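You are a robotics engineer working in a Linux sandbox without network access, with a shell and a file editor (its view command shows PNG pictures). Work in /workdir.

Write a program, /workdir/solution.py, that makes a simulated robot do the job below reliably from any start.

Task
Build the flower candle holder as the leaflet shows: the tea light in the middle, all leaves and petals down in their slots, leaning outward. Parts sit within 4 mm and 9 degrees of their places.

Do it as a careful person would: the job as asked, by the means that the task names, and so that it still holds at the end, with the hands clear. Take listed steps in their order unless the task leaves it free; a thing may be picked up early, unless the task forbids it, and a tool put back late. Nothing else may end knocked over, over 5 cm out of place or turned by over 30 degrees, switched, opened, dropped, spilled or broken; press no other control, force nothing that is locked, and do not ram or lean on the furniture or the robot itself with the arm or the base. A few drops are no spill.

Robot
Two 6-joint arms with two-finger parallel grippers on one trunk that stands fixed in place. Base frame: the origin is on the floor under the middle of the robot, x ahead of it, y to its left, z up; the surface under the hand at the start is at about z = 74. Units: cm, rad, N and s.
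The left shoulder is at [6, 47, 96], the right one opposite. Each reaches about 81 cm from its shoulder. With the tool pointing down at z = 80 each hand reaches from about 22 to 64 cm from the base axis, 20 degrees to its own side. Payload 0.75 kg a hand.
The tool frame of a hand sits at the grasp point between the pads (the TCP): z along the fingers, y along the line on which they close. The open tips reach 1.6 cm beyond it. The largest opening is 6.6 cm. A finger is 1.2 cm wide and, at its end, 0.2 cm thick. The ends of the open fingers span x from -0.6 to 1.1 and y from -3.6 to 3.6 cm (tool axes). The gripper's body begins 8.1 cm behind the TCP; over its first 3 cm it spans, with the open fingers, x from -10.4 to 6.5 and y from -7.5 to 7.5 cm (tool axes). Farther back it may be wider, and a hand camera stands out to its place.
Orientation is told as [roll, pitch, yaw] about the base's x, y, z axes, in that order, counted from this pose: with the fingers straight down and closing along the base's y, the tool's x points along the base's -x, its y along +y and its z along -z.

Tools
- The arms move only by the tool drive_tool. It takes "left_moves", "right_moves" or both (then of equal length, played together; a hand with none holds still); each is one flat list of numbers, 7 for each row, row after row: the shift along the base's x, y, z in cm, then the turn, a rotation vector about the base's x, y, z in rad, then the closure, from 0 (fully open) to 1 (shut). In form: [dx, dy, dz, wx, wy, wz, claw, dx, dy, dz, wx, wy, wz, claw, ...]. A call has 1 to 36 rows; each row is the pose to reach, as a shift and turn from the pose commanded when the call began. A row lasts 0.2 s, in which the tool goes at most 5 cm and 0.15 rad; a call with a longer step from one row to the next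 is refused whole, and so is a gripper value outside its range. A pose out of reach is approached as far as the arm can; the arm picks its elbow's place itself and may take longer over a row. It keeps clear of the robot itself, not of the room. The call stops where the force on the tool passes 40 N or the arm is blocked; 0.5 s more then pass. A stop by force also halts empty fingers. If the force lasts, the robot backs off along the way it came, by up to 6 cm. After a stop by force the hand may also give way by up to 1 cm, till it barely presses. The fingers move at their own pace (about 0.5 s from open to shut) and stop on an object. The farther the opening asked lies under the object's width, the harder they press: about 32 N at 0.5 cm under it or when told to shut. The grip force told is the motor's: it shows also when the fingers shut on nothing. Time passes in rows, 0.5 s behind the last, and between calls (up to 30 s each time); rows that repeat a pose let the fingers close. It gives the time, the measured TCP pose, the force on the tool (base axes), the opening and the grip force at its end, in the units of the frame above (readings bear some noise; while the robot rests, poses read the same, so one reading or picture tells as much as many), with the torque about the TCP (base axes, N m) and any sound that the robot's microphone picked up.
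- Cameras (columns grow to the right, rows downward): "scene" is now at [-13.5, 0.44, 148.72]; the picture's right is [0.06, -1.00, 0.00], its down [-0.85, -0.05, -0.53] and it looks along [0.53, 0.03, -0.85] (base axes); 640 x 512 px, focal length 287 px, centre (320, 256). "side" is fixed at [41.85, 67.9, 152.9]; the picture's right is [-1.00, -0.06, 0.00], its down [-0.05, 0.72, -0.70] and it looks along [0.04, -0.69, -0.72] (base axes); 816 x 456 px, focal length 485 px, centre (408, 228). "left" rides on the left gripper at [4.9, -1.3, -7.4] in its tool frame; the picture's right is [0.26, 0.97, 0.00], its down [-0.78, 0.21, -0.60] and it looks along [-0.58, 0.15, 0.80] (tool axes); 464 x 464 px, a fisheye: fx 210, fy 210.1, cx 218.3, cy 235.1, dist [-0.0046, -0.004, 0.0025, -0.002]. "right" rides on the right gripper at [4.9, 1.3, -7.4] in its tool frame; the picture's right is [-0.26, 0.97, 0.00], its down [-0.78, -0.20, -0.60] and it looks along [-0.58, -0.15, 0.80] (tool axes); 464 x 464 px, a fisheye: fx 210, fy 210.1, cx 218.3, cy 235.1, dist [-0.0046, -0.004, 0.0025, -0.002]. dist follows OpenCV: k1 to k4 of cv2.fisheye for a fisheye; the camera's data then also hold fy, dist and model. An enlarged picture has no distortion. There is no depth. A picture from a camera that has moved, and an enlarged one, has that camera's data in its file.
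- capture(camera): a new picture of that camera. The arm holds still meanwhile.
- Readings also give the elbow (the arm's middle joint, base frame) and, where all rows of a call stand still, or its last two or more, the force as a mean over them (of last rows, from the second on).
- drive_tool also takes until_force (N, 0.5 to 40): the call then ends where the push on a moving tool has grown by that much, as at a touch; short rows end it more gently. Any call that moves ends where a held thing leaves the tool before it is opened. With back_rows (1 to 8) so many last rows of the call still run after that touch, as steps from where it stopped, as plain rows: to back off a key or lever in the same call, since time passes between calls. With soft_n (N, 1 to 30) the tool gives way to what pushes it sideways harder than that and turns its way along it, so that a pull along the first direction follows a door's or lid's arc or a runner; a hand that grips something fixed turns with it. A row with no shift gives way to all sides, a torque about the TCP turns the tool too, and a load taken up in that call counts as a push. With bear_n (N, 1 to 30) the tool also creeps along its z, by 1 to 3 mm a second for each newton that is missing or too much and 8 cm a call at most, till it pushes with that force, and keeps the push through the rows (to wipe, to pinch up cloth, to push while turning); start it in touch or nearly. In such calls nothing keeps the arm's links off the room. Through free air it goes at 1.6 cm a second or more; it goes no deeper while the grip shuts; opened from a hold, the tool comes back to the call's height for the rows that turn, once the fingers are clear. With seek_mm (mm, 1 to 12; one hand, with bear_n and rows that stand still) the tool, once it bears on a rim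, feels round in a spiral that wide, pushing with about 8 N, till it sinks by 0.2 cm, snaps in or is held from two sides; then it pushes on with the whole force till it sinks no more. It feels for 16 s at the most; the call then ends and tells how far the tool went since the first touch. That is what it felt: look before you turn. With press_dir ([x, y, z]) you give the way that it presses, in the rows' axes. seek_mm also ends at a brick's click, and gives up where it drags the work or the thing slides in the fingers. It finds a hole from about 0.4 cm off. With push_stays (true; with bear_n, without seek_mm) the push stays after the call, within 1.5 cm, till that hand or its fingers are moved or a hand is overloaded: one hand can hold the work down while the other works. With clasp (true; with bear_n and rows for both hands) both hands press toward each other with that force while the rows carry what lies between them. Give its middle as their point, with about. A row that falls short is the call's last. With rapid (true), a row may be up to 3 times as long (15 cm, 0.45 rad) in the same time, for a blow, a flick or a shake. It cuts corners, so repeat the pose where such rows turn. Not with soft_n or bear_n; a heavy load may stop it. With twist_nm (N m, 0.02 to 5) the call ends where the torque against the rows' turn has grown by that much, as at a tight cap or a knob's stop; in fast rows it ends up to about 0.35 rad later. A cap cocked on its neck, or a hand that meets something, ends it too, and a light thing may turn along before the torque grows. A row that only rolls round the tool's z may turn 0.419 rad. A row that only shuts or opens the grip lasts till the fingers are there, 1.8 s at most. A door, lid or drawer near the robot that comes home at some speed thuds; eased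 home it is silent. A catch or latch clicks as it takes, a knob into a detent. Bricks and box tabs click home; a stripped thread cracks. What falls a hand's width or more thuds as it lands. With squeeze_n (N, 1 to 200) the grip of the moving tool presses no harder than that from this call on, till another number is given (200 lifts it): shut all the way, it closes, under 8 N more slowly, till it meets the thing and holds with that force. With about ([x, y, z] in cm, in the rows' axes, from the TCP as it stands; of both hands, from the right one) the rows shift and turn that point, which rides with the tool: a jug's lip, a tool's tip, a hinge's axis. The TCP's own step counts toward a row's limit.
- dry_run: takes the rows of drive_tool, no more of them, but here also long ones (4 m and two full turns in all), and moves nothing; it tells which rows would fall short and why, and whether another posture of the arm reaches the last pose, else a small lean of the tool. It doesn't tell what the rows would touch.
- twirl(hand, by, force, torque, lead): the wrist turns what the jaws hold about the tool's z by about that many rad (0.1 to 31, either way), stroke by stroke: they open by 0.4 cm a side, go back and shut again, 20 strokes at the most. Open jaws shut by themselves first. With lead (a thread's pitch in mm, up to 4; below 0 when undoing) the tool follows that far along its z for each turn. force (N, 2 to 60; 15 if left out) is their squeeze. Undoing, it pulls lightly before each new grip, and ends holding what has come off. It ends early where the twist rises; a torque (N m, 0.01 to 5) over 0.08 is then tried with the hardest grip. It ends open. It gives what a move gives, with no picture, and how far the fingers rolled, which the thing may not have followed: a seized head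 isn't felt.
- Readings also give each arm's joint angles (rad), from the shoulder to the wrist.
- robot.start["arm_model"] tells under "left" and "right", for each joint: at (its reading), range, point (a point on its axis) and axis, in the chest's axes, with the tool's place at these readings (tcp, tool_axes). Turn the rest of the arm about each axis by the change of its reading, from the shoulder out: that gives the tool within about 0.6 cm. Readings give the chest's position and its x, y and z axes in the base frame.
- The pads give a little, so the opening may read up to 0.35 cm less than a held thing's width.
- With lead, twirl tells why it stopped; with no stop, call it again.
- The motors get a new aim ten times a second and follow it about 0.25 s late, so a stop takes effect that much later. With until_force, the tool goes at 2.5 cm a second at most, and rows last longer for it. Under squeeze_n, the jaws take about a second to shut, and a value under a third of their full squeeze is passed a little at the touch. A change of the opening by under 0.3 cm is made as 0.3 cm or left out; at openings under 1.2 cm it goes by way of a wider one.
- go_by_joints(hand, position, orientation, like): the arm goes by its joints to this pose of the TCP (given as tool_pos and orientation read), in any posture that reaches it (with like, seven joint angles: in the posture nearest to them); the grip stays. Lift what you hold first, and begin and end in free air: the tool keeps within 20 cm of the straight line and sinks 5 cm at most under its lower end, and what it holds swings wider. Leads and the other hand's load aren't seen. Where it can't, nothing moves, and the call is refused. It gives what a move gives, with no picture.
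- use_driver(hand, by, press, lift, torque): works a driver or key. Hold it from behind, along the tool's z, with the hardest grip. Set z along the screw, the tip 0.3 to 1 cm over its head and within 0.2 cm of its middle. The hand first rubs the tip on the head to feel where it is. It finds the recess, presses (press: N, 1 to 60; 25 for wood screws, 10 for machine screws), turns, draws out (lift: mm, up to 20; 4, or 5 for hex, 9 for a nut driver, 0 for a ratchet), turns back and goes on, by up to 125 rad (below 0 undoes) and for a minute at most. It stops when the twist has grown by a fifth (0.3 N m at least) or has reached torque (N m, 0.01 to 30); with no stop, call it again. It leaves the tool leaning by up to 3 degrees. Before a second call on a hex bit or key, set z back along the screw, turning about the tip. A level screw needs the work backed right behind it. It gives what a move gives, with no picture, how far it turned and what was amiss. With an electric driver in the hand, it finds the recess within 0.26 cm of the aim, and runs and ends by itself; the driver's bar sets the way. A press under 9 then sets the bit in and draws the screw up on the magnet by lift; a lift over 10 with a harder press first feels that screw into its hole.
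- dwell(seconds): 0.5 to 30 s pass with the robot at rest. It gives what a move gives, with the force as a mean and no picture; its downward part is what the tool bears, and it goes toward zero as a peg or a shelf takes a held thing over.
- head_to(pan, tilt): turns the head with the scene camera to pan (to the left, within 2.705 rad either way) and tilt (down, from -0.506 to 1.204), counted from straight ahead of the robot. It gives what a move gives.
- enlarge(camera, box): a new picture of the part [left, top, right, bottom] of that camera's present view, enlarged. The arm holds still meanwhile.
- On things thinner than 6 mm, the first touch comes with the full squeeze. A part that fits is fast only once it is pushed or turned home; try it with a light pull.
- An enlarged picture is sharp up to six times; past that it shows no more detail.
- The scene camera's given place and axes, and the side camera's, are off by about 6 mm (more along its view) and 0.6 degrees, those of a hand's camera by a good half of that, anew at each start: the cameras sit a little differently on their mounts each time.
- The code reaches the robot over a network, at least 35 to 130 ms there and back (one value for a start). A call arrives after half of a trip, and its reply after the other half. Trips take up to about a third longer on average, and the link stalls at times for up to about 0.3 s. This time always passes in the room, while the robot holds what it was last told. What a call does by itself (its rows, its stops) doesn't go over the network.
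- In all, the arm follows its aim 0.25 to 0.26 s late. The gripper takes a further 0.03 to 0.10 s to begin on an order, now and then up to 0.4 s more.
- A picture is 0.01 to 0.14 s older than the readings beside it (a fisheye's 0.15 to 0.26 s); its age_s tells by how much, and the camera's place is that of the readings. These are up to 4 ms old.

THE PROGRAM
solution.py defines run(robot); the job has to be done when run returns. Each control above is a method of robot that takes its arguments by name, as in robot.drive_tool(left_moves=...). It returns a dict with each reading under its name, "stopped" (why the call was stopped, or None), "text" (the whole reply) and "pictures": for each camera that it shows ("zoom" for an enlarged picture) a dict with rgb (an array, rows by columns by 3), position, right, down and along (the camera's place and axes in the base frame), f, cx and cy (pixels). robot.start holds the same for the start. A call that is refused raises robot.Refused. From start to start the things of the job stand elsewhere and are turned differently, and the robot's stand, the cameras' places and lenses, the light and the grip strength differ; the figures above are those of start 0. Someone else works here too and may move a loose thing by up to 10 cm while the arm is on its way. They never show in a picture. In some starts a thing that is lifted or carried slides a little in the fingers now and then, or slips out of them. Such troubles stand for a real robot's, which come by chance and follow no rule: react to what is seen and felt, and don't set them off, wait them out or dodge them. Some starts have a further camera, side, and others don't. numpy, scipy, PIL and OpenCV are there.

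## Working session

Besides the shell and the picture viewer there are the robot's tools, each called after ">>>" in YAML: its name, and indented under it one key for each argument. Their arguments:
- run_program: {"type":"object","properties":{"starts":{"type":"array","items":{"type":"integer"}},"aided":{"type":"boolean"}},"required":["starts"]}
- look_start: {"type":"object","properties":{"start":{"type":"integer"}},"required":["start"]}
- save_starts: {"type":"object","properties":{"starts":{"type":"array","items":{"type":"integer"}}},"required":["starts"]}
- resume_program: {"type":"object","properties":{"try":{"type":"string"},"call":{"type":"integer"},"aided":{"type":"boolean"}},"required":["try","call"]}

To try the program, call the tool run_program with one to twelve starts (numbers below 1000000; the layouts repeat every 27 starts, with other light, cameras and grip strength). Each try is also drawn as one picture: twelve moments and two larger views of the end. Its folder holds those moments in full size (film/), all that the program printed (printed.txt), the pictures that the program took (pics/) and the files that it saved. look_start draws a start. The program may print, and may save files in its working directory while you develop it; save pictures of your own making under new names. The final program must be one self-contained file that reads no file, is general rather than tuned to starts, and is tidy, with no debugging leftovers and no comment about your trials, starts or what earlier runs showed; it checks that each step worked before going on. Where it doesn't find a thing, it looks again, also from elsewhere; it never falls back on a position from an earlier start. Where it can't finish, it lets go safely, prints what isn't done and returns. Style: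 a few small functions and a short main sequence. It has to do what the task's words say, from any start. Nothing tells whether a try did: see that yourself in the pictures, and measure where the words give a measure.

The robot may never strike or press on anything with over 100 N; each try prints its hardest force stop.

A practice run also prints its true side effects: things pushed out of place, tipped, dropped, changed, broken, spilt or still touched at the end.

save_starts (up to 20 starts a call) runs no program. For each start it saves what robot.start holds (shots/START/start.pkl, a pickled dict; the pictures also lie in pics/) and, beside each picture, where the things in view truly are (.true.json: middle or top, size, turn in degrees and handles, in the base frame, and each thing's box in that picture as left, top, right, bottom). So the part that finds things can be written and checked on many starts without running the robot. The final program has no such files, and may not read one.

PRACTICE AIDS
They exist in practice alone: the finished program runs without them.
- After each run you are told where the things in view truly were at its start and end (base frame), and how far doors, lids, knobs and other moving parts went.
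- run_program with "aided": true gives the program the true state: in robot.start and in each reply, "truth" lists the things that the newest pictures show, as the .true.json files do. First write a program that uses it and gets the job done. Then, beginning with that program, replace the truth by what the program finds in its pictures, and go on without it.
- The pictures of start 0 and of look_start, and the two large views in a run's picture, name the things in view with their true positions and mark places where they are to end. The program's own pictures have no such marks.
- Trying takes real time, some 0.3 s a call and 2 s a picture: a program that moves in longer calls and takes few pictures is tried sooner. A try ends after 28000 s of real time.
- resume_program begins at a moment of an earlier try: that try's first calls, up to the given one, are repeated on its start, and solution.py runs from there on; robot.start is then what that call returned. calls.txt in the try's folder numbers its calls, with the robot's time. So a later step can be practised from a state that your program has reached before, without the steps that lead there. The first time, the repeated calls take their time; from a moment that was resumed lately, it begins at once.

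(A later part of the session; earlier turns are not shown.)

```bash
cd /workdir; cat src/d_arm.py src/e_find.py
```

```text
# ---------------------------------------------------------------- arms

UPPER_ARM, FOREARM, HAND = np.array([5.955, 0, 30.0]), 30.0, 19.98
CRANK = np.arctan2(UPPER_ARM[0], UPPER_ARM[2])
LOWEST = np.array([-3.05, -1.81, CRANK + 0.15, -3.05, 0.1, -3.05])
HIGHEST = np.array([3.05, 1.22, 3.1, 3.05, 2.19, 3.05])
USUAL_LAGS = np.array([(-3, -46, -14, -3, -3, -2), (3, -5, -3, 3, 3, 2)]) / 1000
LAG_SPREAD = np.array([3, 10, 5, 1, 1, 1]) / 1000
LAG_PER_CM = np.outer((-0.9, -0.28), (0, 1, 0, 0, 0, 0)) / 1000  # the shoulder sags more with the reach
FULL_OPENING, SQUEEZE, TRAVEL_HEIGHT = 6.6, 30, 90.0
NEAR_EDGE, FAR_EDGE = 19.5, 46.0  # the hand is clear of the robot's body and of the leaflet between these x
WIDE_BOX = [100, 45, 340, 285]


class Trouble(Exception):
    """A step did not work out."""


class Arm:
    """One arm with its gripper and hand camera; makes up for the sag and friction of its soft joints."""

    def __init__(self, robot, hand):
        self.robot, self.hand, self.reading = robot, hand, robot.start
        self.side = 1 if hand == 'left' else -1
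        self.shoulder = np.add(robot.start['arm_model'][hand]['point'][1], robot.start['chest position'])
        self.lens = robot.start['pictures'][hand]
        self.command, self.adrift, self.lags, self.claw = self.angles, False, USUAL_LAGS.copy(), 0.0
        self.gain, self.mount = 1.0, np.zeros(3)
        self.part, self.hold, self.gripped, self.missed = None, None, 0.0, []

    @property
    def tool(self):
        turn = Rotation.from_euler('xyz', self.reading[self.hand + '_orientation']).as_matrix()
        return frame(turn @ DOWN, self.reading[self.hand + '_tool_pos'])

    @property
    def angles(self):
        return self.solve(self.tool)

    @property
    def opening(self):
        return self.reading[self.hand + '_width']

    @property
    def held(self):
        """The pose of the thing in the fingers; 'hold' is the tool's pose in that thing's frame."""
        return self.tool @ inverse(self.hold)

    def forward(self, q):
        return (upright(self.shoulder, q[0]) @ pose(turn=(0, q[1], 0)) @ pose(UPPER_ARM, (0, q[2], 0))
                @ upright((0, 0, FOREARM), q[3]) @ pose(turn=(0, q[4], 0)) @ upright((0, 0, HAND), q[5]))

    def solve(self, tool):
        """Joint angles for a tool pose, elbow up; the arm comes out straight if the pose is too far."""
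        x, y, z = tool[:3, 3] - HAND * tool[:3, 2] - self.shoulder
        upper = np.linalg.norm(UPPER_ARM)
        bend = np.arccos(min(1, (x * x + y * y + z * z - upper ** 2 - FOREARM ** 2) / (2 * upper * FOREARM)))
        lean = np.arctan2(np.hypot(x, y), z) - np.arctan2(FOREARM * np.sin(bend), upper + FOREARM * np.cos(bend))
        waist = np.arctan2(y, x)
        wrist = (pose(turn=(0, 0, waist)) @ pose(turn=(0, lean + bend, 0))).T[:3, :3] @ tool[:3, :3]
        return np.array([waist, lean - CRANK, bend + CRANK, np.arctan2(wrist[1, 2], wrist[0, 2]),
                         np.arccos(min(1, wrist[2, 2])), np.arctan2(wrist[2, 1], -wrist[2, 0])])

    def strain(self, tool):
        """How awkward a pose is: 0 if easy, about 1 near a limit, infinite beyond one."""
        q = self.solve(tool)
        room = np.minimum(q - LOWEST, HIGHEST - q)
        if room.min() < 0.02 or tool[0, 3] < NEAR_EDGE:
            return np.inf
        return np.sum(np.maximum(0, 1 - room / (0.1, 0.1, 0.6, 0.2, 0.4, 0.2)) ** 2) * 2

    def strain_near(self, tool):
        """The mean strain at a pose and on the ways to it."""
        return (2 * self.strain(tool) + self.strain(raised(tool, 6)) + self.strain(tool @ pose((0, 0, -7)))) / 4

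    def reluctance(self, tool):
        """The cost of trying a grip like one that has failed."""
        return sum(6 * np.exp(-(angle_between(tool, other) / 0.5) ** 2 - np.sum((tool - other)[:3, 3] ** 2) / 16)
                   for other in self.missed)

    def rows_for(self, a, b, pace):
        """How many rows the way from one posture to another takes."""
        a, b = self.forward(a), self.forward(b)
        return max(np.linalg.norm((b - a)[:3, 3]) / pace, np.linalg.norm(turn_of(b @ inverse(a))) / 0.12)

    def play(self, path, **options):
        """Drives through a list of joint commands, with further ones between those that lie far apart."""
        path = [self.command] + [np.clip(q, LOWEST, HIGHEST) for q in path]
        path = [q for a, b in zip(path, path[1:]) for q in np.linspace(a, b, int(self.rows_for(a, b, 4) / 1.1) + 2)[1:]]
        for first in range(0, len(path), 36):
            begin, rows = self.forward(self.command), []
            for q in path[first:first + 36]:
                tool = self.forward(q)
                rows += [*(tool - begin)[:3, 3], *turn_of(tool @ inverse(begin)), self.claw]
            self.reading = self.robot.drive_tool(**{self.hand + '_moves': [float(v) for v in rows]}, **options)
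            self.command, self.adrift = q, self.adrift or 'out of reach' in self.reading['text']
            if self.reading['stopped']:
                self.command = self.angles
                raise Trouble(f"{self.hand} arm stopped: {self.reading['stopped']}")

    def line(self, start, end, pace):
        """Joint angles from start to end, with the tool's height changing evenly."""
        marks = np.linspace(start, end, 13)
        path = np.linspace(start, end, int(12 * max(self.rows_for(a, b, pace) for a, b in zip(marks, marks[1:]))) + 2)
        for q, height in zip(path, np.linspace(self.forward(start)[2, 3], self.forward(end)[2, 3], len(path))):
            q[:3] = self.solve(raised(self.forward(q), height - self.forward(q)[2, 3]))[:3]
        return path

    def move_joints(self, q, pace=3.5, free=True):
        """Brings the joints to q, leading each by its lag. In free air it ends with their friction unloaded."""
        q = np.clip(q, LOWEST, HIGHEST)
        path, moving = self.line(self.angles, q, pace), np.abs(q - self.angles) > 0.0005
        way = (path[-1] > path[-2]).astype(int), np.arange(6)
        reach = np.linalg.norm((apply(self.forward(q), (0, 0, -10)) - self.shoulder)[:2])
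        lags = self.lags + LAG_PER_CM * (reach - 50)
        rest = q + lags.mean(0)
        self.play([np.where(moving, step + lags[way], rest) for step in (*path, q, q)] + [rest] * free)
        if free:
            self.lags[way] += 0.5 * moving * (q - self.angles).clip(-0.01, 0.01)
            self.lags = self.lags.clip(USUAL_LAGS - LAG_SPREAD, USUAL_LAGS + LAG_SPREAD)

    def move(self, tool, pace=3.5, free=True):
        if self.strain(tool) == np.inf:
            raise Trouble(f'{self.hand} arm cannot reach {tool[:3, 3].round(1)}')
        self.move_joints(self.solve(tool), pace, free)

    def lean(self, force):
        """Presses down about so many newtons harder, by the shoulder's spring."""
        self.play([self.command + (0, 0.01 * force * share, 0, 0, 0, 0) for share in (0.25, 0.5, 0.75, 1, 1)])

    def wiggle(self):
        """Lets the hand circle outward by a few millimetres and back, under the same pressure."""
        turn = np.linspace(0, 7 * np.pi, 36)
        swing = np.sin(turn / 7) * np.exp(1j * turn)
        self.play([self.command + (0.007 * s.real, 0, 0, 0, 0.016 * s.imag, 0) for s in swing])

    def touch_down(self):
        """Lowers the hand by small steps until it stays behind or meets a push."""
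        start, push = self.tool, np.inf
        for depth in np.arange(0.25, 2.5, 0.25):
            self.move(raised(start, -depth), 0.3, free=False)
            before, push = push, self.reading[self.hand + '_force'][2]
            trace('  down', None, depth=depth, lag=self.tool[2, 3] - start[2, 3] + depth, force=push)
            if self.tool[2, 3] > start[2, 3] - depth + 0.3 or push > before + 5:
                break
        self.move_joints(self.angles)

    def rise(self, height=TRAVEL_HEIGHT):
        """Straight up, as far as the arm's reach allows."""
        if self.tool[2, 3] < height - 1:
            self.move_joints(self.solve(raised(self.tool, height - self.tool[2, 3])), 2.5)

    def travel(self, tool):
        """Up, across and down to a pose; between the side and the far middle it goes round the leaflet."""
        self.rise()
        if self.adrift:
            self.reset(self.command)
        above = raised(tool, max(0, TRAVEL_HEIGHT - tool[2, 3]))
        inner, outer = sorted((self.tool, above), key=lambda end: end[1, 3])
        if inner[0, 3] > FAR_EDGE + 4 and outer[0, 3] < FAR_EDGE + 4 and outer[1, 3] > inner[1, 3] + 10:
            self.move_joints(self.solve(pose((FAR_EDGE - inner[0, 3], 0, 0)) @ inner))
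        self.move_joints(self.solve(above))
        if tool[2, 3] < TRAVEL_HEIGHT:
            self.move(tool, 2.5)

    def park(self):
        self.travel(aim((32, 48 * self.side, TRAVEL_HEIGHT), 0, 20))
        self.reset(self.command)

    def reset(self, q):
        """Goes to a posture by an absolute command; after a move that fell short, the commanded pose is unknown."""
        tool, self.adrift = self.forward(q), False
        self.reading = self.robot.go_by_joints(
            hand=self.hand, position=tool[:3, 3].tolist(), like=np.insert(q, 2, 0).tolist(),
            orientation=Rotation.from_matrix(tool[:3, :3] @ DOWN).as_euler('xyz').tolist())
        self.command = q

    def open(self, opening=FULL_OPENING):
        self.claw, self.part = max(0.0, 1 - opening / FULL_OPENING), None
        self.play([self.command] * 3)

    def squeeze(self, force):
        self.claw = 1.0
        self.play([self.command] * 6, squeeze_n=force)

    def grasp(self, part, where, width):
        """Shuts the fingers on a thing and checks that they have it by the expected width."""
        self.squeeze(SQUEEZE)
        trace('shut', None, width=self.opening)
        if not width - 0.5 < self.opening < width + (0.1 if width == part.width else 0.5):
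            self.open()
            raise Trouble(f'the fingers have missed the {part.name}')
        self.part, self.hold, self.gripped, self.missed = part, inverse(where) @ self.tool, self.opening, []

    def release(self, width):
        """Stops pressing, lets go of a thing and backs off."""
        self.move_joints(self.angles)
        self.open(width + 1.2)
        self.move_joints(self.solve(self.tool @ pose((0, 0, -4))), 1)

    def look(self, window=WIDE_BOX):
        return View(self.robot.enlarge(camera=self.hand, box=window)['pictures']['zoom'], self.gain, self.mount)

    def look_closely(self, view, point, half=32):
        """A narrow picture round a point of an earlier view."""
        x, y, z = apply(inverse(view.camera), point)
        scale = self.lens['f'] * np.arctan2(np.hypot(x, y), z) / np.hypot(x, y)
        u, v = np.clip((self.lens['cx'] + scale * x, self.lens['cy'] + scale * y), 60, 400)
        return self.look([int(u - half), int(v - half), int(u + half), int(v + half)])

    def calibrate(self):
        """Finds the camera's colour cast and its place relative to the fingers."""
        self.reset(self.solve(aim((38, 14 * self.side, 94), -30 * self.side, 15)))
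        self.open()
        picture = self.robot.enlarge(camera=self.hand, box=[120, 120, 340, 340])['pictures']['zoom']
        self.gain = white_balance(View(picture))
        view = View(picture, self.gain)
        seen, _ = fit([view], [fingertips(self.opening)], self.tool, (.1, .1, .1, .5, .5, .5),
                      (1.0, .8, .6, .4, .3, .2, .1, .05))
        self.mount = view.camera[:3, :3].T @ (self.tool - seen)[:3, 3]


# ---------------------------------------------------------------- finding things

CELL = 0.25
MAP = np.stack(np.meshgrid(np.arange(17, 80, CELL), np.arange(-62, 62, CELL), indexing='ij'), -1)
Survey = namedtuple('Survey', 'base stock strays clutter')
TABLE_MIDDLE = np.array([42.0, 0.0, BASE_TOP])
ROBOT_FRONT = box((17.5,), np.arange(-56, 57, 2), (76, 80, 84))
LYING_HEIGHT, FARTHEST = TABLE_TOP + 1.4, 68
LEAFLET_SLOPE = np.array([0.45, 0.0, 1.0])


def map_at(height):
    return np.dstack([MAP, np.full(MAP.shape[:2], height)])


def from_above(view, height):
    """The picture's colour classes on a map of the table at a given height."""
    return view.classes_at(map_at(height))


def share_in_ring(classes, colours, inner, outer):
    offsets = np.arange(-int(outer / CELL), int(outer / CELL) + 1) * CELL
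    radius = np.hypot(offsets[:, None], offsets)
    ring = ((radius >= inner) & (radius <= outer)).astype(np.float32)
    return cv2.filter2D(np.isin(classes, colours).astype(np.float32), -1, ring / ring.sum())


def peak(scores, height, least, near, radius):
    scores = np.where(np.linalg.norm(MAP - near[:2], axis=2) < radius, scores, -np.inf)
    if scores.max() < least:
        return None
    return np.r_[MAP[np.unravel_index(scores.argmax(), scores.shape)], height]


def spot_base(view, near, radius, least):
    top = from_above(view, BASE_TOP)
    scores = (share_in_ring(top, [CREAM, WAX], 0, BASE_RADIUS) - 2 * share_in_ring(top, [CLOTH], 0, BASE_RADIUS - 0.8)
              - 2 * share_in_ring(top, [CREAM], BASE_RADIUS + 0.7, BASE_RADIUS + 3))
    return peak(scores, BASE_TOP, least, near, radius)


def spot_light(view, height, near, radius):
    return peak(share_in_ring(from_above(view, height), [WAX], 0, LIGHT_RADIUS), height, 0.35, near, radius)


def patches(cells, least, most):
    """Middles of the connected patches of a map with an area between two limits, the nearest to the robot first."""
    count, blobs = cv2.connectedComponents(cv2.morphologyEx(cells.astype(np.uint8), cv2.MORPH_OPEN, np.ones((3, 3))))
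    found = [MAP[blobs == blob] for blob in range(1, count)]
    return sorted((np.r_[patch.mean(0), LYING_HEIGHT] for patch in found
                   if least < len(patch) * CELL ** 2 < most and patch[:, 0].mean() < FARTHEST), key=tuple)


def leaflet_cells(view):
    """The part of the map that shows the leaflet, which stands at its far end."""
    pale = (from_above(view, LYING_HEIGHT) == CREAM).astype(np.uint8)
    cells = np.zeros_like(pale)
    for contour in cv2.findContours(cv2.morphologyEx(pale, cv2.MORPH_OPEN, np.ones((3, 3))), cv2.RETR_EXTERNAL,
                                    cv2.CHAIN_APPROX_NONE)[0]:
        if contour[:, 0, 1].max() == len(MAP) - 1:
            cv2.fillConvexPoly(cells, cv2.convexHull(contour), 1)
    return cells > 0


def spot_strays(view, first, part, base):
    """Places of loose things of a kind, the leaflet's pictures aside. A hand's picture counts for the near half only.

    A tea light whose wax doesn't show is sought among what has changed since the first picture from the same place.
    """
    top = from_above(view, LYING_HEIGHT)
    found = patches((top == part.colour) & ~leaflet_cells(view), 2, 80)
    if np.linalg.norm((view.camera - first.camera)[:3, 3]) > 1:
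        return [place for place in found if place[0] < FAR_EDGE + 4]
    if found or part is not LIGHT:
        return found
    now, before = (sample(each.rgb, each.project(map_at(LYING_HEIGHT))) for each in (view, first))
    changed = (np.abs(now - before).max(2) > 25) & ~np.isin(top, (CLOTH, FINGER, UNSEEN))
    return patches(changed & (np.linalg.norm(MAP - base[:2], axis=2) > BASE_RADIUS + 1), 2, 30)


def shows(view, part, where):
    return np.mean(view.classes_at(apply(where, part.face)) == part.colour)


def spot_stock(view, part):
    """Poses of the parts of one kind that stand in their stand."""
    top = from_above(view, STAND_TOP)
    wood = cv2.morphologyEx((top == WOOD).astype(np.uint8), cv2.MORPH_OPEN, np.ones((3, 3), np.uint8))
    count, blobs = cv2.connectedComponents(cv2.dilate(wood, np.ones((9, 9), np.uint8)) | (top == part.colour))
    best = []
    for blob in range(1, count):
        cells = MAP[(blobs == blob) & (wood == 1)]
        if len(cells) * CELL ** 2 < 60:
            continue
        middle, (length, width), angle = cv2.minAreaRect(cells.astype(np.float32))
        for turn in (0, 180):
            stand = upright((*middle, STAND_TOP), np.radians(angle + turn + 90 * (length > width)))
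            places = [stand @ pose((*slot, 0)) @ SLOUCH for slot in STAND_SLOTS]
            best = max(best, [place for place in places if shows(view, part, place) > 0.4],
                       key=lambda found: sum(shows(view, part, place) for place in found))
    return best


def survey(view, first, flower):
    """Where things lie, roughly, as a picture of the whole table shows them; None if the base doesn't show."""
    middle = flower.spot(view, TABLE_MIDDLE, 28, 0.1)
    if middle is None:
        return None
    base = upright(middle, heading(flower.pose))
    stock = {part.name: spot_stock(view, part) if part is not LIGHT else [] for part in KIT}
    wood = cv2.morphologyEx((from_above(view, STAND_TOP) == WOOD).astype(np.uint8), cv2.MORPH_OPEN, np.ones((5, 5)))
    stands = map_at(STAND_TOP)[::3, ::3][wood[::3, ::3] > 0]
    leaflet = map_at(TABLE_TOP)[::6, ::6][(leaflet_cells(view) & leaflet_cells(first))[::6, ::6]]
    clutter = [ROBOT_FRONT, stands] + [leaflet + height * LEAFLET_SLOPE for height in range(1, 23, 3)]
    for part in KIT:
        clutter += [apply(place, part.solid[::2]) for place in stock[part.name]]
        for place in stock[part.name] + [base @ part.slots[k] @ SLOUCH for k in flower.filled[part.name]]:
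            view.hide(part.shape, place, 4)
    strays = {part.name: spot_strays(view, first, part, middle) if flower.empty(part) else [] for part in KIT}
    trace('survey', None, base=middle, stock=[len(v) for v in stock.values()], strays=[np.round(v)[:, :2].tolist() if v else 0 for v in strays.values()], view=view)
    return Survey(middle, stock, strays, np.vstack(clutter))


class Flower:
    """The base as last seen, and which of its seats are filled."""

    def __init__(self):
        self.pose = pose(TABLE_MIDDLE)
        self.filled = {part.name: set() for part in KIT}

    def empty(self, part):
        return [k for k in range(len(part.slots)) if k not in self.filled[part.name]]

    @property
    def level(self):
        """The base's pose for planning, flat on the table whatever the last picture's tilt."""
        return upright((*self.pose[:2, 3], BASE_TOP), heading(self.pose))

    @property
    def solid(self):
        """Points on the base and on the things that are in."""
        base = [circle(radius, 0, int(8 * radius)) for radius in np.arange(BASE_RADIUS, 1, -0.8)]
        parts = [apply(part.slots[k] @ SLOUCH, part.solid) for part in KIT for k in self.filled[part.name]]
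        return apply(self.pose, np.vstack([*base, circle(BASE_RADIUS, -1.2), *parts]))

    def shapes(self):
        """The rim and the empty slots, then the parts that are in."""
        return [RIM] + [slot_shape(part, self.empty(part)) for part in (LEAF, PETAL)] + [
            placed(blade_of(part), part.slots[k] @ SLOUCH) for part in (LEAF, PETAL) for k in self.filled[part.name]]

    def spot(self, view, near, radius, least):
        """The base's rough place in a picture, or None. The tea light marks it once it is in."""
        if self.empty(LIGHT):
            return spot_base(view, near, radius, least)
        light = spot_light(view, BASE_TOP + LIGHT.slots[0][2, 3], near, radius)
        return None if light is None else np.r_[light[:2], BASE_TOP]

    def evidence(self, view, where):
        """How well the empty and the filled slots show, were the base at a given pose."""
        return sum(shows(view, part, where @ slot) if k in self.filled[part.name] else
                   np.mean(view.classes_at(apply(where @ slot, slab(0.15, part.tab - 0.5, (0,)))) == DARK)
                   for part in (LEAF, PETAL) for k, slot in enumerate(part.slots))

    def find(self, view, radius):
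        """Looks for the base within a radius of where it was, turned any way."""
        middle = self.spot(view, self.pose[:3, 3], radius, -0.1)
        found = self.level if middle is None else upright(middle, heading(self.pose))
        rings = [RIM] + [placed(LIGHT.shape, LIGHT.slots[k]) for k in self.filled[LIGHT.name]]
        found = fit([view], rings, found, (1, 1, 0.1, 3, 3, 1), (1.5, 1.2, 0.9, 0.6, 0.4, 0.2))[0]
        yaw = max(np.radians(range(-180, 180, 2)),
                  key=lambda turn: self.evidence(view, found @ pose(turn=(0, 0, turn))) - 0.5 * abs(turn))
        found, share = fit([view], self.shapes(), found @ pose(turn=(0, 0, yaw)), (2, 2, 4, 1, 1, 1),
                           (0.4, 0.3, 0.2, 0.1, 0.05))
        trace('base', found, share=share, moved=(found - self.pose)[:3, 3], yaw=np.degrees(yaw), view=view, shapes=self.shapes())
        if share < 0.4:
            raise Trouble('the base is not clearly seen')
        self.pose = found

    def hidden_in(self, view):
        """Blanks out the leaves and petals that are in, wherever they show in a picture."""
        found, share = fit([view], self.shapes(), self.level, (3, 3, 3, 1.5, 1.5, 1.5), (1.5, 1.2, .9, .6, .4, .2))
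        if share > 0: trace('  flower', found, share=share, moved=(found - self.pose)[:3, 3])
        if share > 0.5:
            self.pose = found
        for part in (LEAF, PETAL):
            for k in self.filled[part.name]:
                view.hide(part.shape, self.pose @ part.slots[k] @ SLOUCH, 4)
        return view

    def track(self, views):
        """Follows the base through a small move of the camera."""
        found, share = fit(views[:1], self.shapes(), self.pose, (1, 1, 1, 1, 1, 1), (0.5, 0.3, 0.2, 0.1))
        trace('  track', None, share=share, rel=inverse(self.pose) @ found, view=views[0], shapes=self.shapes(), pose=found)
        if share < 0.4:
            raise Trouble('the base is no longer where it was')
        self.pose = fit(views, self.shapes()[:3], found, (.1, .1, .2, .1, .1, .03), (0.1, 0.05, 0.03))[0]
```

```bash
cd /workdir; cat src/f_pick.py src/h_place.py
```

```text
# ---------------------------------------------------------------- grips

# 'hold' is the tool's pose in the gripped thing's frame.
Grip = namedtuple('Grip', 'cost hold width')
FINGERTIP, PAD, CAMERA = np.array([(0.3, 0.0, 1.58), (0.25, 0.0, 1.1), (4.9, 0.0, -7.4)])
BODY = box((-10.4, 6.5), (-7.5, 7.5), (-20.0, -8.1))
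GRIP_PLAY, BLADE_THICKNESS = 1.7, 0.6


def bearing(arm, place):
    return np.degrees(np.arctan2(*(place - arm.shoulder)[1::-1]))


def tip_at(place, azimuth, pitch):
    """The tool's pose with the middle of its fingertips at a place."""
    return aim(place, azimuth, pitch) @ pose(-FINGERTIP)


def pinching(middle, width):
    """The tool's pose that has both pads on a thing's edges, given with its origin midway between them."""
    return middle @ pose((0, 0, width / 2 * abs(middle[1, 2])) - PAD)


def lean_of(tool):
    """How far the fingers lean from straight down toward x, in degrees."""
    return (np.degrees(np.arctan2(tool[0, 2], -tool[2, 2])) + 110) % 360 - 110


def placing_grips(part):
    """Grips with which a thing can be put in: on a blade's edges where it is widest, on the light's upper half."""
    if part is LIGHT:
        return [Grip((pitch / 15) ** 2 + (turn / 90) ** 2,
                     tip_at((0, 0, 0.5 * np.sin(np.radians(pitch)) - 0.8), turn, pitch), part.width)
                for turn in range(-90, 91, 15) for pitch in range(6, 46, 3)]
    return [Grip((pitch - 22) ** 2 / 100 + roll ** 2 / 80 + twist ** 2 / 150,
                 pinching(aim(part.waist, 0, pitch, roll, twist), part.width), part.width)
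            for pitch in range(10, 39, 4) for roll in (0, -8, 8, -15, 15) for twist in (0, -7, 7, -14, 14)]


def fetching_grips(part):
    """Grips across a thing's waist or tab from all round, rated by how well it shows and can be laid down."""
    pinches = [(part.waist, part.width, roll) for roll in (0, -8, 8)]
    pinches += [(TAB_MIDDLE, part.tab, roll) for roll in (0, -12, 12, -24, 24) if part is not LIGHT]
    grips = []
    for (point, width, roll), pitch, twist in itertools.product(pinches, range(-180, 180, 8), (0, np.pi)):
        hold = pinching(aim(point, 0, pitch) @ pose(turn=(np.radians(roll), 0, 0)) @ pose(turn=(0, 0, twist)), width)
        lean, hidden = lean_of(part.rests[0] @ hold) * np.cos(twist), -apply(inverse(hold), part.waist)[0]
        if part is not LIGHT or apply(hold, CAMERA)[2] > 2.5:  # the tea light is known by its wax
            grips.append(Grip(roll ** 2 / 200 + max(0, hidden) + max(0, -lean - 30, lean - 50) / 10, hold, width))
    return grips


def face_grips(part):
    """Grips on the two faces of a blade's outer half, for one that leans on its edge."""
    outward = part.solid[-1] * (1, 0, 1) - part.waist
    blade = pose(part.waist + outward / 3, (0, np.arctan2(outward[0], outward[2]), 0))
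    return [Grip(3 + roll ** 2 / 200, blade @ aim((0, 0, 0), azimuth, pitch, roll) @ pose(-PAD), BLADE_THICKNESS)
            for azimuth in (-90, 90) for pitch in range(-180, 180, 10) for roll in (0, -12, 12) if part is not LIGHT]


PLACING_GRIPS = {part.name: placing_grips(part) for part in KIT}
FETCHING_GRIPS = {part.name: fetching_grips(part) + face_grips(part) for part in KIT}


def crowding(tool, obstacles, width, floor=TABLE_TOP):
    """The cost of nearing obstacles or the floor, for a gripper whose wedge-shaped fingers close on a width."""
    x, y, z = apply(inverse(tool), obstacles).T
    y, back, opening = np.abs(y), FINGERTIP[2] - z, min(FULL_OPENING, width + GRIP_PLAY)
    fingers = np.max([-back, back - 10, np.abs(x - 0.3) - 0.6 - 0.15 * back,
                      width / 2 - y, 0.92 * (y - opening / 2 - 0.2) - 0.4 * back], 0).min()
    body = np.max([z + 7.2, np.abs(x + 2) - 8.5, y - 7.5], 0).min()
    tips, underside = (apply(tool, points)[..., 2].min() - floor for points in (fingertips(opening).pieces, BODY))
    return 15 * min(0, fingers - 0.7) ** 2 + 20 * min(0, tips) ** 2 + 4 * min(0, body - 2, underside - 2) ** 2


def facing(arm, seat, hold):
    """The round tea light's seat, turned so that the hand points away from its shoulder."""
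    return upright(seat[:3, 3], np.radians(bearing(arm, seat[:3, 3]) + 180) - heading(hold))


def seat_strain(arm, part, seat, hold):
    """How awkward it is to bring a hold to a seat, which may turn out to lie a little differently."""
    if part is LIGHT:
        return arm.strain_near(pose((seat[:3, 3] - arm.shoulder) * (0.035, 0.035, 0)) @ facing(arm, seat, hold) @ hold)
    turned = [min(12, arm.strain(seat @ pose(turn=(0, -0.09, yaw)) @ hold)) for yaw in (-0.11, 0.11)]
    return (arm.strain_near(seat @ hold) + np.mean(turned)) / 2


# ---------------------------------------------------------------- taking things

def stands(where):
    return where[2, 2] > 0.95


def lowest_point(part, where):
    return apply(where, part.solid)[:, 2].min()


def see_loose(view, part, guess, radius):
    """The pose of a thing that lies or stands within a radius of a guess."""
    if part is LIGHT:
        shape, slack, lowest = part.shape, (5, 5, 0.1), -np.inf
    elif stands(guess):
        shape, slack, lowest = blade_of(part), (3, 1.2, 2), 0.3
    else:
        shape, slack, lowest = part.shape, (2.5 + radius,) * 3, -np.inf
    reaches = (0.8, 0.6) * (radius > 1) + (0.4, 0.3, 0.2, 0.1, 0.05)
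    start = slide_onto(view, shape, guess, radius)
    where, share = fit([view], [shape], start, (*slack, 3, 3, 3), reaches, part.waist, lowest=lowest)
    trace('loose', where, share=share, moved=(where - guess)[:3, 3], view=view, shapes=[shape])
    if share < 0.45:
        raise Trouble(f'the {part.name} is not where it was')
    return where


def see_held(part, guess, views, lowest=-np.inf):
    """The pose of a held part, which may have swung between the pads; it doesn't show below 'lowest'."""
    slack, tries = (2, 3, 2, .2, .2, .2), []
    for swing in (0, 15, -15, 30, -30):
        start = guess @ swung(swing, part.waist)
        tries.append(fit(views[:1], [part.shape], start, slack, (0.4, 0.3, 0.2, 0.1), part.waist, lowest=lowest))
        if tries[-1][1] > 0.75:
            break
    where, share = max(tries, key=lambda found: found[1] + 0.15 * (found is tries[0]))
    trace('  held', None, share=share, tries=len(tries), rel=inverse(guess @ pose(part.waist)) @ where @ pose(part.waist), view=views[0], shapes=[part.shape], pose=where)
    if share < 0.45:
        raise Trouble(f'the {part.name} has shifted in the fingers')
    return fit(views, [part.shape], where, slack, (0.1, 0.05, 0.03), part.waist, lowest=lowest)[0]


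class Picking:
    """A thing about to be taken; the hand's camera keeps its pose, 'where', up to date."""

    def __init__(self, arm, flower, clutter, part, where):
        self.arm, self.flower, self.clutter, self.part, self.where = arm, flower, clutter, part, where
        if part is LIGHT and stands(where):
            self.where = upright(where[:3, 3], np.radians(bearing(arm, where[:3, 3])))

    @property
    def obstacles(self):
        return np.vstack([self.clutter, self.flower.solid])

    def best(self, grips, seat=None):
        """Cost and grip of the easiest way to take the thing, and to bring it to a seat if one is given."""
        arm, obstacles, floor, best = self.arm, self.obstacles, lowest_point(self.part, self.where), (np.inf, None)
        for grip in sorted(grips, key=lambda grip: grip.cost):
            tool, cost = self.where @ grip.hold, grip.cost
            if cost < best[0] and tool[2, 2] < -0.6:
                cost += arm.strain_near(tool) + arm.reluctance(tool)
                cost += 4 * (1 + tool[2, 2]) if seat is None else seat_strain(arm, self.part, seat, grip.hold)
                if cost < best[0]:
                    cost += crowding(tool, obstacles, grip.width, floor)
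                    best = min(best, (cost, grip), key=lambda option: option[0])
        return best

    def approach(self, grip, gap, radius):
        """Brings the fingers to a gap short of their grip, and looks again."""
        tool = self.where @ grip.hold @ pose((0, 0, -gap))
        self.arm.travel(tool) if gap > 5 else self.arm.move(tool, 1.5 if gap else 1)
        self.where = see_loose(self.flower.hidden_in(self.arm.look()), self.part, self.where, radius)

    def grip(self, grips, seat=None):
        """Closes in on the thing with the best of some grips and shuts the fingers."""
        grip = self.best(grips, seat)[1]
        if grip is None:
            raise Trouble(f'the {self.part.name} is out of reach')
        try:
            self.close_in(grip, grips, seat)
        except Trouble:
            self.arm.missed.append(self.where @ grip.hold)
            raise

    def close_in(self, grip, grips, seat):
        arm = self.arm
        arm.open(grip.width + GRIP_PLAY)
        self.approach(grip, 7, 5)
        alike = [other for other in grips if other.width == grip.width and angle_between(other.hold, grip.hold) < 0.5]
        grip = self.best(alike, seat)[1] or grip
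        trace('plan', None, cost=self.best([grip], seat)[0], hand=arm.hand, width=grip.width, lean=lean_of(self.part.rests[0] @ grip.hold), slope=np.degrees(np.arccos(-(self.where @ grip.hold)[2, 2])), roll=np.degrees(np.arcsin(grip.hold[1, 2])), flip=grip.hold[1, 1] < 0, crowd=crowding(self.where @ grip.hold, self.obstacles, grip.width, lowest_point(self.part, self.where)))
        self.approach(grip, 3, 1.5)
        for _ in range(3):
            self.approach(grip, 0, 0.6)
            if np.abs(inverse(self.where @ grip.hold) @ arm.tool)[:3, 3].max() < 0.15:
                break
        trace('grip', inverse(self.where @ grip.hold) @ arm.tool)
        arm.grasp(self.part, self.where, grip.width)
        if grip.width == self.part.tab:  # the pads set a tab square
            arm.hold = aim(TAB_MIDDLE, 0, lean_of(grip.hold), 0, 180 * (grip.hold[1, 1] < 0)) @ pose(-PAD)

    def take(self, grips, seat=None):
        self.grip(grips, seat)
        self.draw_out() if stands(self.where) and self.part is not LIGHT else self.lift()

    def lift(self):
        """Lifts the thing, first shifting it out from under anything that overhangs it."""
        obstacles, points = KDTree(self.obstacles), apply(self.where, self.part.solid)

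        def cost(shift):
            way = [shift * share + (0, 0, 0.5) for share in (0.5, 1)] + [shift + (0, 0, up) for up in range(1, 7)]
            gaps = np.array([obstacles.query(points + step)[0].min() for step in way])
            return np.sum(np.maximum(0, 0.7 - gaps)) + 0.1 * np.linalg.norm(shift)

        shift, start = min([np.zeros(3), *circle(2, 0, 12), *circle(4, 0, 12)], key=cost), self.arm.tool
        trace('out', None, shift=shift, cost=cost(shift), straight=cost(np.zeros(3)))
        for height in (0.5, 4)[not shift.any():]:
            self.arm.move_joints(self.arm.solve(pose(shift + (0, 0, height)) @ start), 0.7)

    def draw_out(self):
        """Sets a gripped part straight in its slot, where it would jam otherwise, and lifts it clear."""
        arm, part = self.arm, self.part
        standing, tab = arm.held, box((-TAB_THICKNESS / 2,), (-0.3, 0, 0.3), (-0.5, -0.7, -0.9))
        for lean in (-3, -5, -1, -4):
            straight = standing @ swung(lean, TAB_MIDDLE) @ arm.hold
            arm.move(straight, 0.3, free=False)
            arm.move(raised(straight, 2.5), 0.4, free=False)
            for _ in range(2):
                trace('lift', None, rise=arm.tool[2, 3] - straight[2, 3], width=arm.opening)
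                view = arm.look()
                if np.mean(view.classes_at(apply(see_held(part, arm.held, [view]), tab)) == part.colour) > 0.7:
                    return
                trace('jam')
                arm.wiggle()
        arm.move(straight, 0.3)
        arm.open()
        raise Trouble(f'the {part.name} is stuck in its slot')


# ---------------------------------------------------------------- putting things in

class Placing:
    """A held thing on its way into its seat, both followed by the hand's camera."""

    def __init__(self, arm, flower, part, number):
        self.arm, self.flower, self.part, self.slot = arm, flower, part, part.slots[number]
        if part is LIGHT:
            self.slot = inverse(flower.level) @ facing(arm, flower.level @ self.slot, arm.hold)
        arm.travel(raised(flower.level @ self.slot, part.depth + 5) @ arm.hold)
        view = arm.look()
        arm.hold = inverse(see_held(part, arm.held, [view])) @ arm.tool
        view.hide(part.shape, arm.held, 1)
        flower.find(view, 4)

    @property
    def offset(self):
        """The held thing's pose relative to its seat."""
        return inverse(self.flower.pose @ self.slot) @ self.arm.held

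    def look(self):
        views = [self.arm.look()]
        views.append(self.arm.look_closely(views[0], apply(self.arm.held, (0, 0, -0.8))))
        self.flower.track(views)
        lowest = 0.1 - (inverse(self.flower.pose) @ self.arm.held)[2, 3]
        self.arm.hold = inverse(see_held(self.part, self.arm.held, views, lowest)) @ self.arm.tool
        trace('OFFSET', self.offset, end=apply(self.offset, (0, 0, -self.part.depth - self.slot[2, 3])))

    def go(self, place, pace, free=True):
        """Brings the thing to a place relative to its seat.

        The wrist's true tilt is not quite the read one, so the base looks tilted while the arm's shifts stay level.
        """
        goal = self.flower.pose @ self.slot @ pose(place)
        shift = (goal - self.arm.held)[:3, 3]
        drift = pose(np.cross(np.cross(self.flower.pose[:3, 2], (0, 0, 1)), shift))
        self.flower.pose = drift @ self.flower.pose
        self.arm.move(drift @ goal @ self.arm.hold, pace, free)

    @property
    def lower_end(self):
        """Where the thing's lower end is, from the middle of the seat's mouth."""
        return apply(self.offset, (0, 0, -self.part.depth))

    @property
    def entered(self):
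        return self.lower_end[2] < -0.3

    def enter(self):
        """Feels for the seat with light touches, aiming off by what they miss, till the lower end is in."""
        depth, lead = self.part.depth, np.array([0.03, 0.0])
        self.go((*lead, depth + 1.5), 1)
        self.look()
        for _ in range(8):
            self.go((*lead, depth + 0.7), 0.5)
            self.look()
            self.go((*lead, depth - 0.45), 0.3, free=False)
            self.look()
            lead = (lead - 0.5 * self.lower_end[:2]).clip(-0.25, 0.25)
            if not self.entered and np.hypot(*self.lower_end[:2]) < 0.16:
                trace('wiggle')
                self.arm.lean(0.6)
                self.arm.wiggle()
                self.look()
            if self.entered:
                return
            trace('miss')
            self.arm.move(raised(self.arm.tool, 0.6), 0.5)
        raise Trouble(f'the {self.part.name} does not go in')

    def push_home(self):
        for force in (1,) if self.part is LIGHT else (1, 2.5, 4):
            trace('push', None, force=force)
            self.go((0, 0, 0), 0.3, free=False)
            self.arm.lean(force)
            if force > 2:
                self.arm.wiggle()
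            self.look()
            if not self.entered:
                raise Trouble(f'the {self.part.name} has come out again')
            if self.offset[2, 3] < 0.12:
                return


def check_seated(view, flower, part, number):
    """Counts a seat as filled if the picture shows its thing down in it."""
    seat = flower.pose @ part.slots[number]
    where, share = fit([view], [part.shape], seat @ SLOUCH, (2, 3, 1, .02, .02, .5), (.6, .4, .3, .2, .1, .05),
                       TAB_MIDDLE, lowest=0.3 - part.slots[number][2, 3])
    off = inverse(seat) @ where
    trace('SEATED', off, share=share, view=view, shapes=[part.shape], pose=where)
    if share < 0.6 or off[2, 3] > 0.3 or off[2, 2] < np.cos(np.radians(8)):
        raise Trouble(f'the {part.name} is not quite in')
    flower.filled[part.name].add(number)


def put_in(arm, flower, part, number):
    placing = Placing(arm, flower, part, number)
    placing.enter()
    try:
        placing.push_home()
    finally:
        if placing.entered:
            arm.release(part.width)
            view = arm.look()
            flower.track([view])
            check_seated(view, flower, part, number)
```

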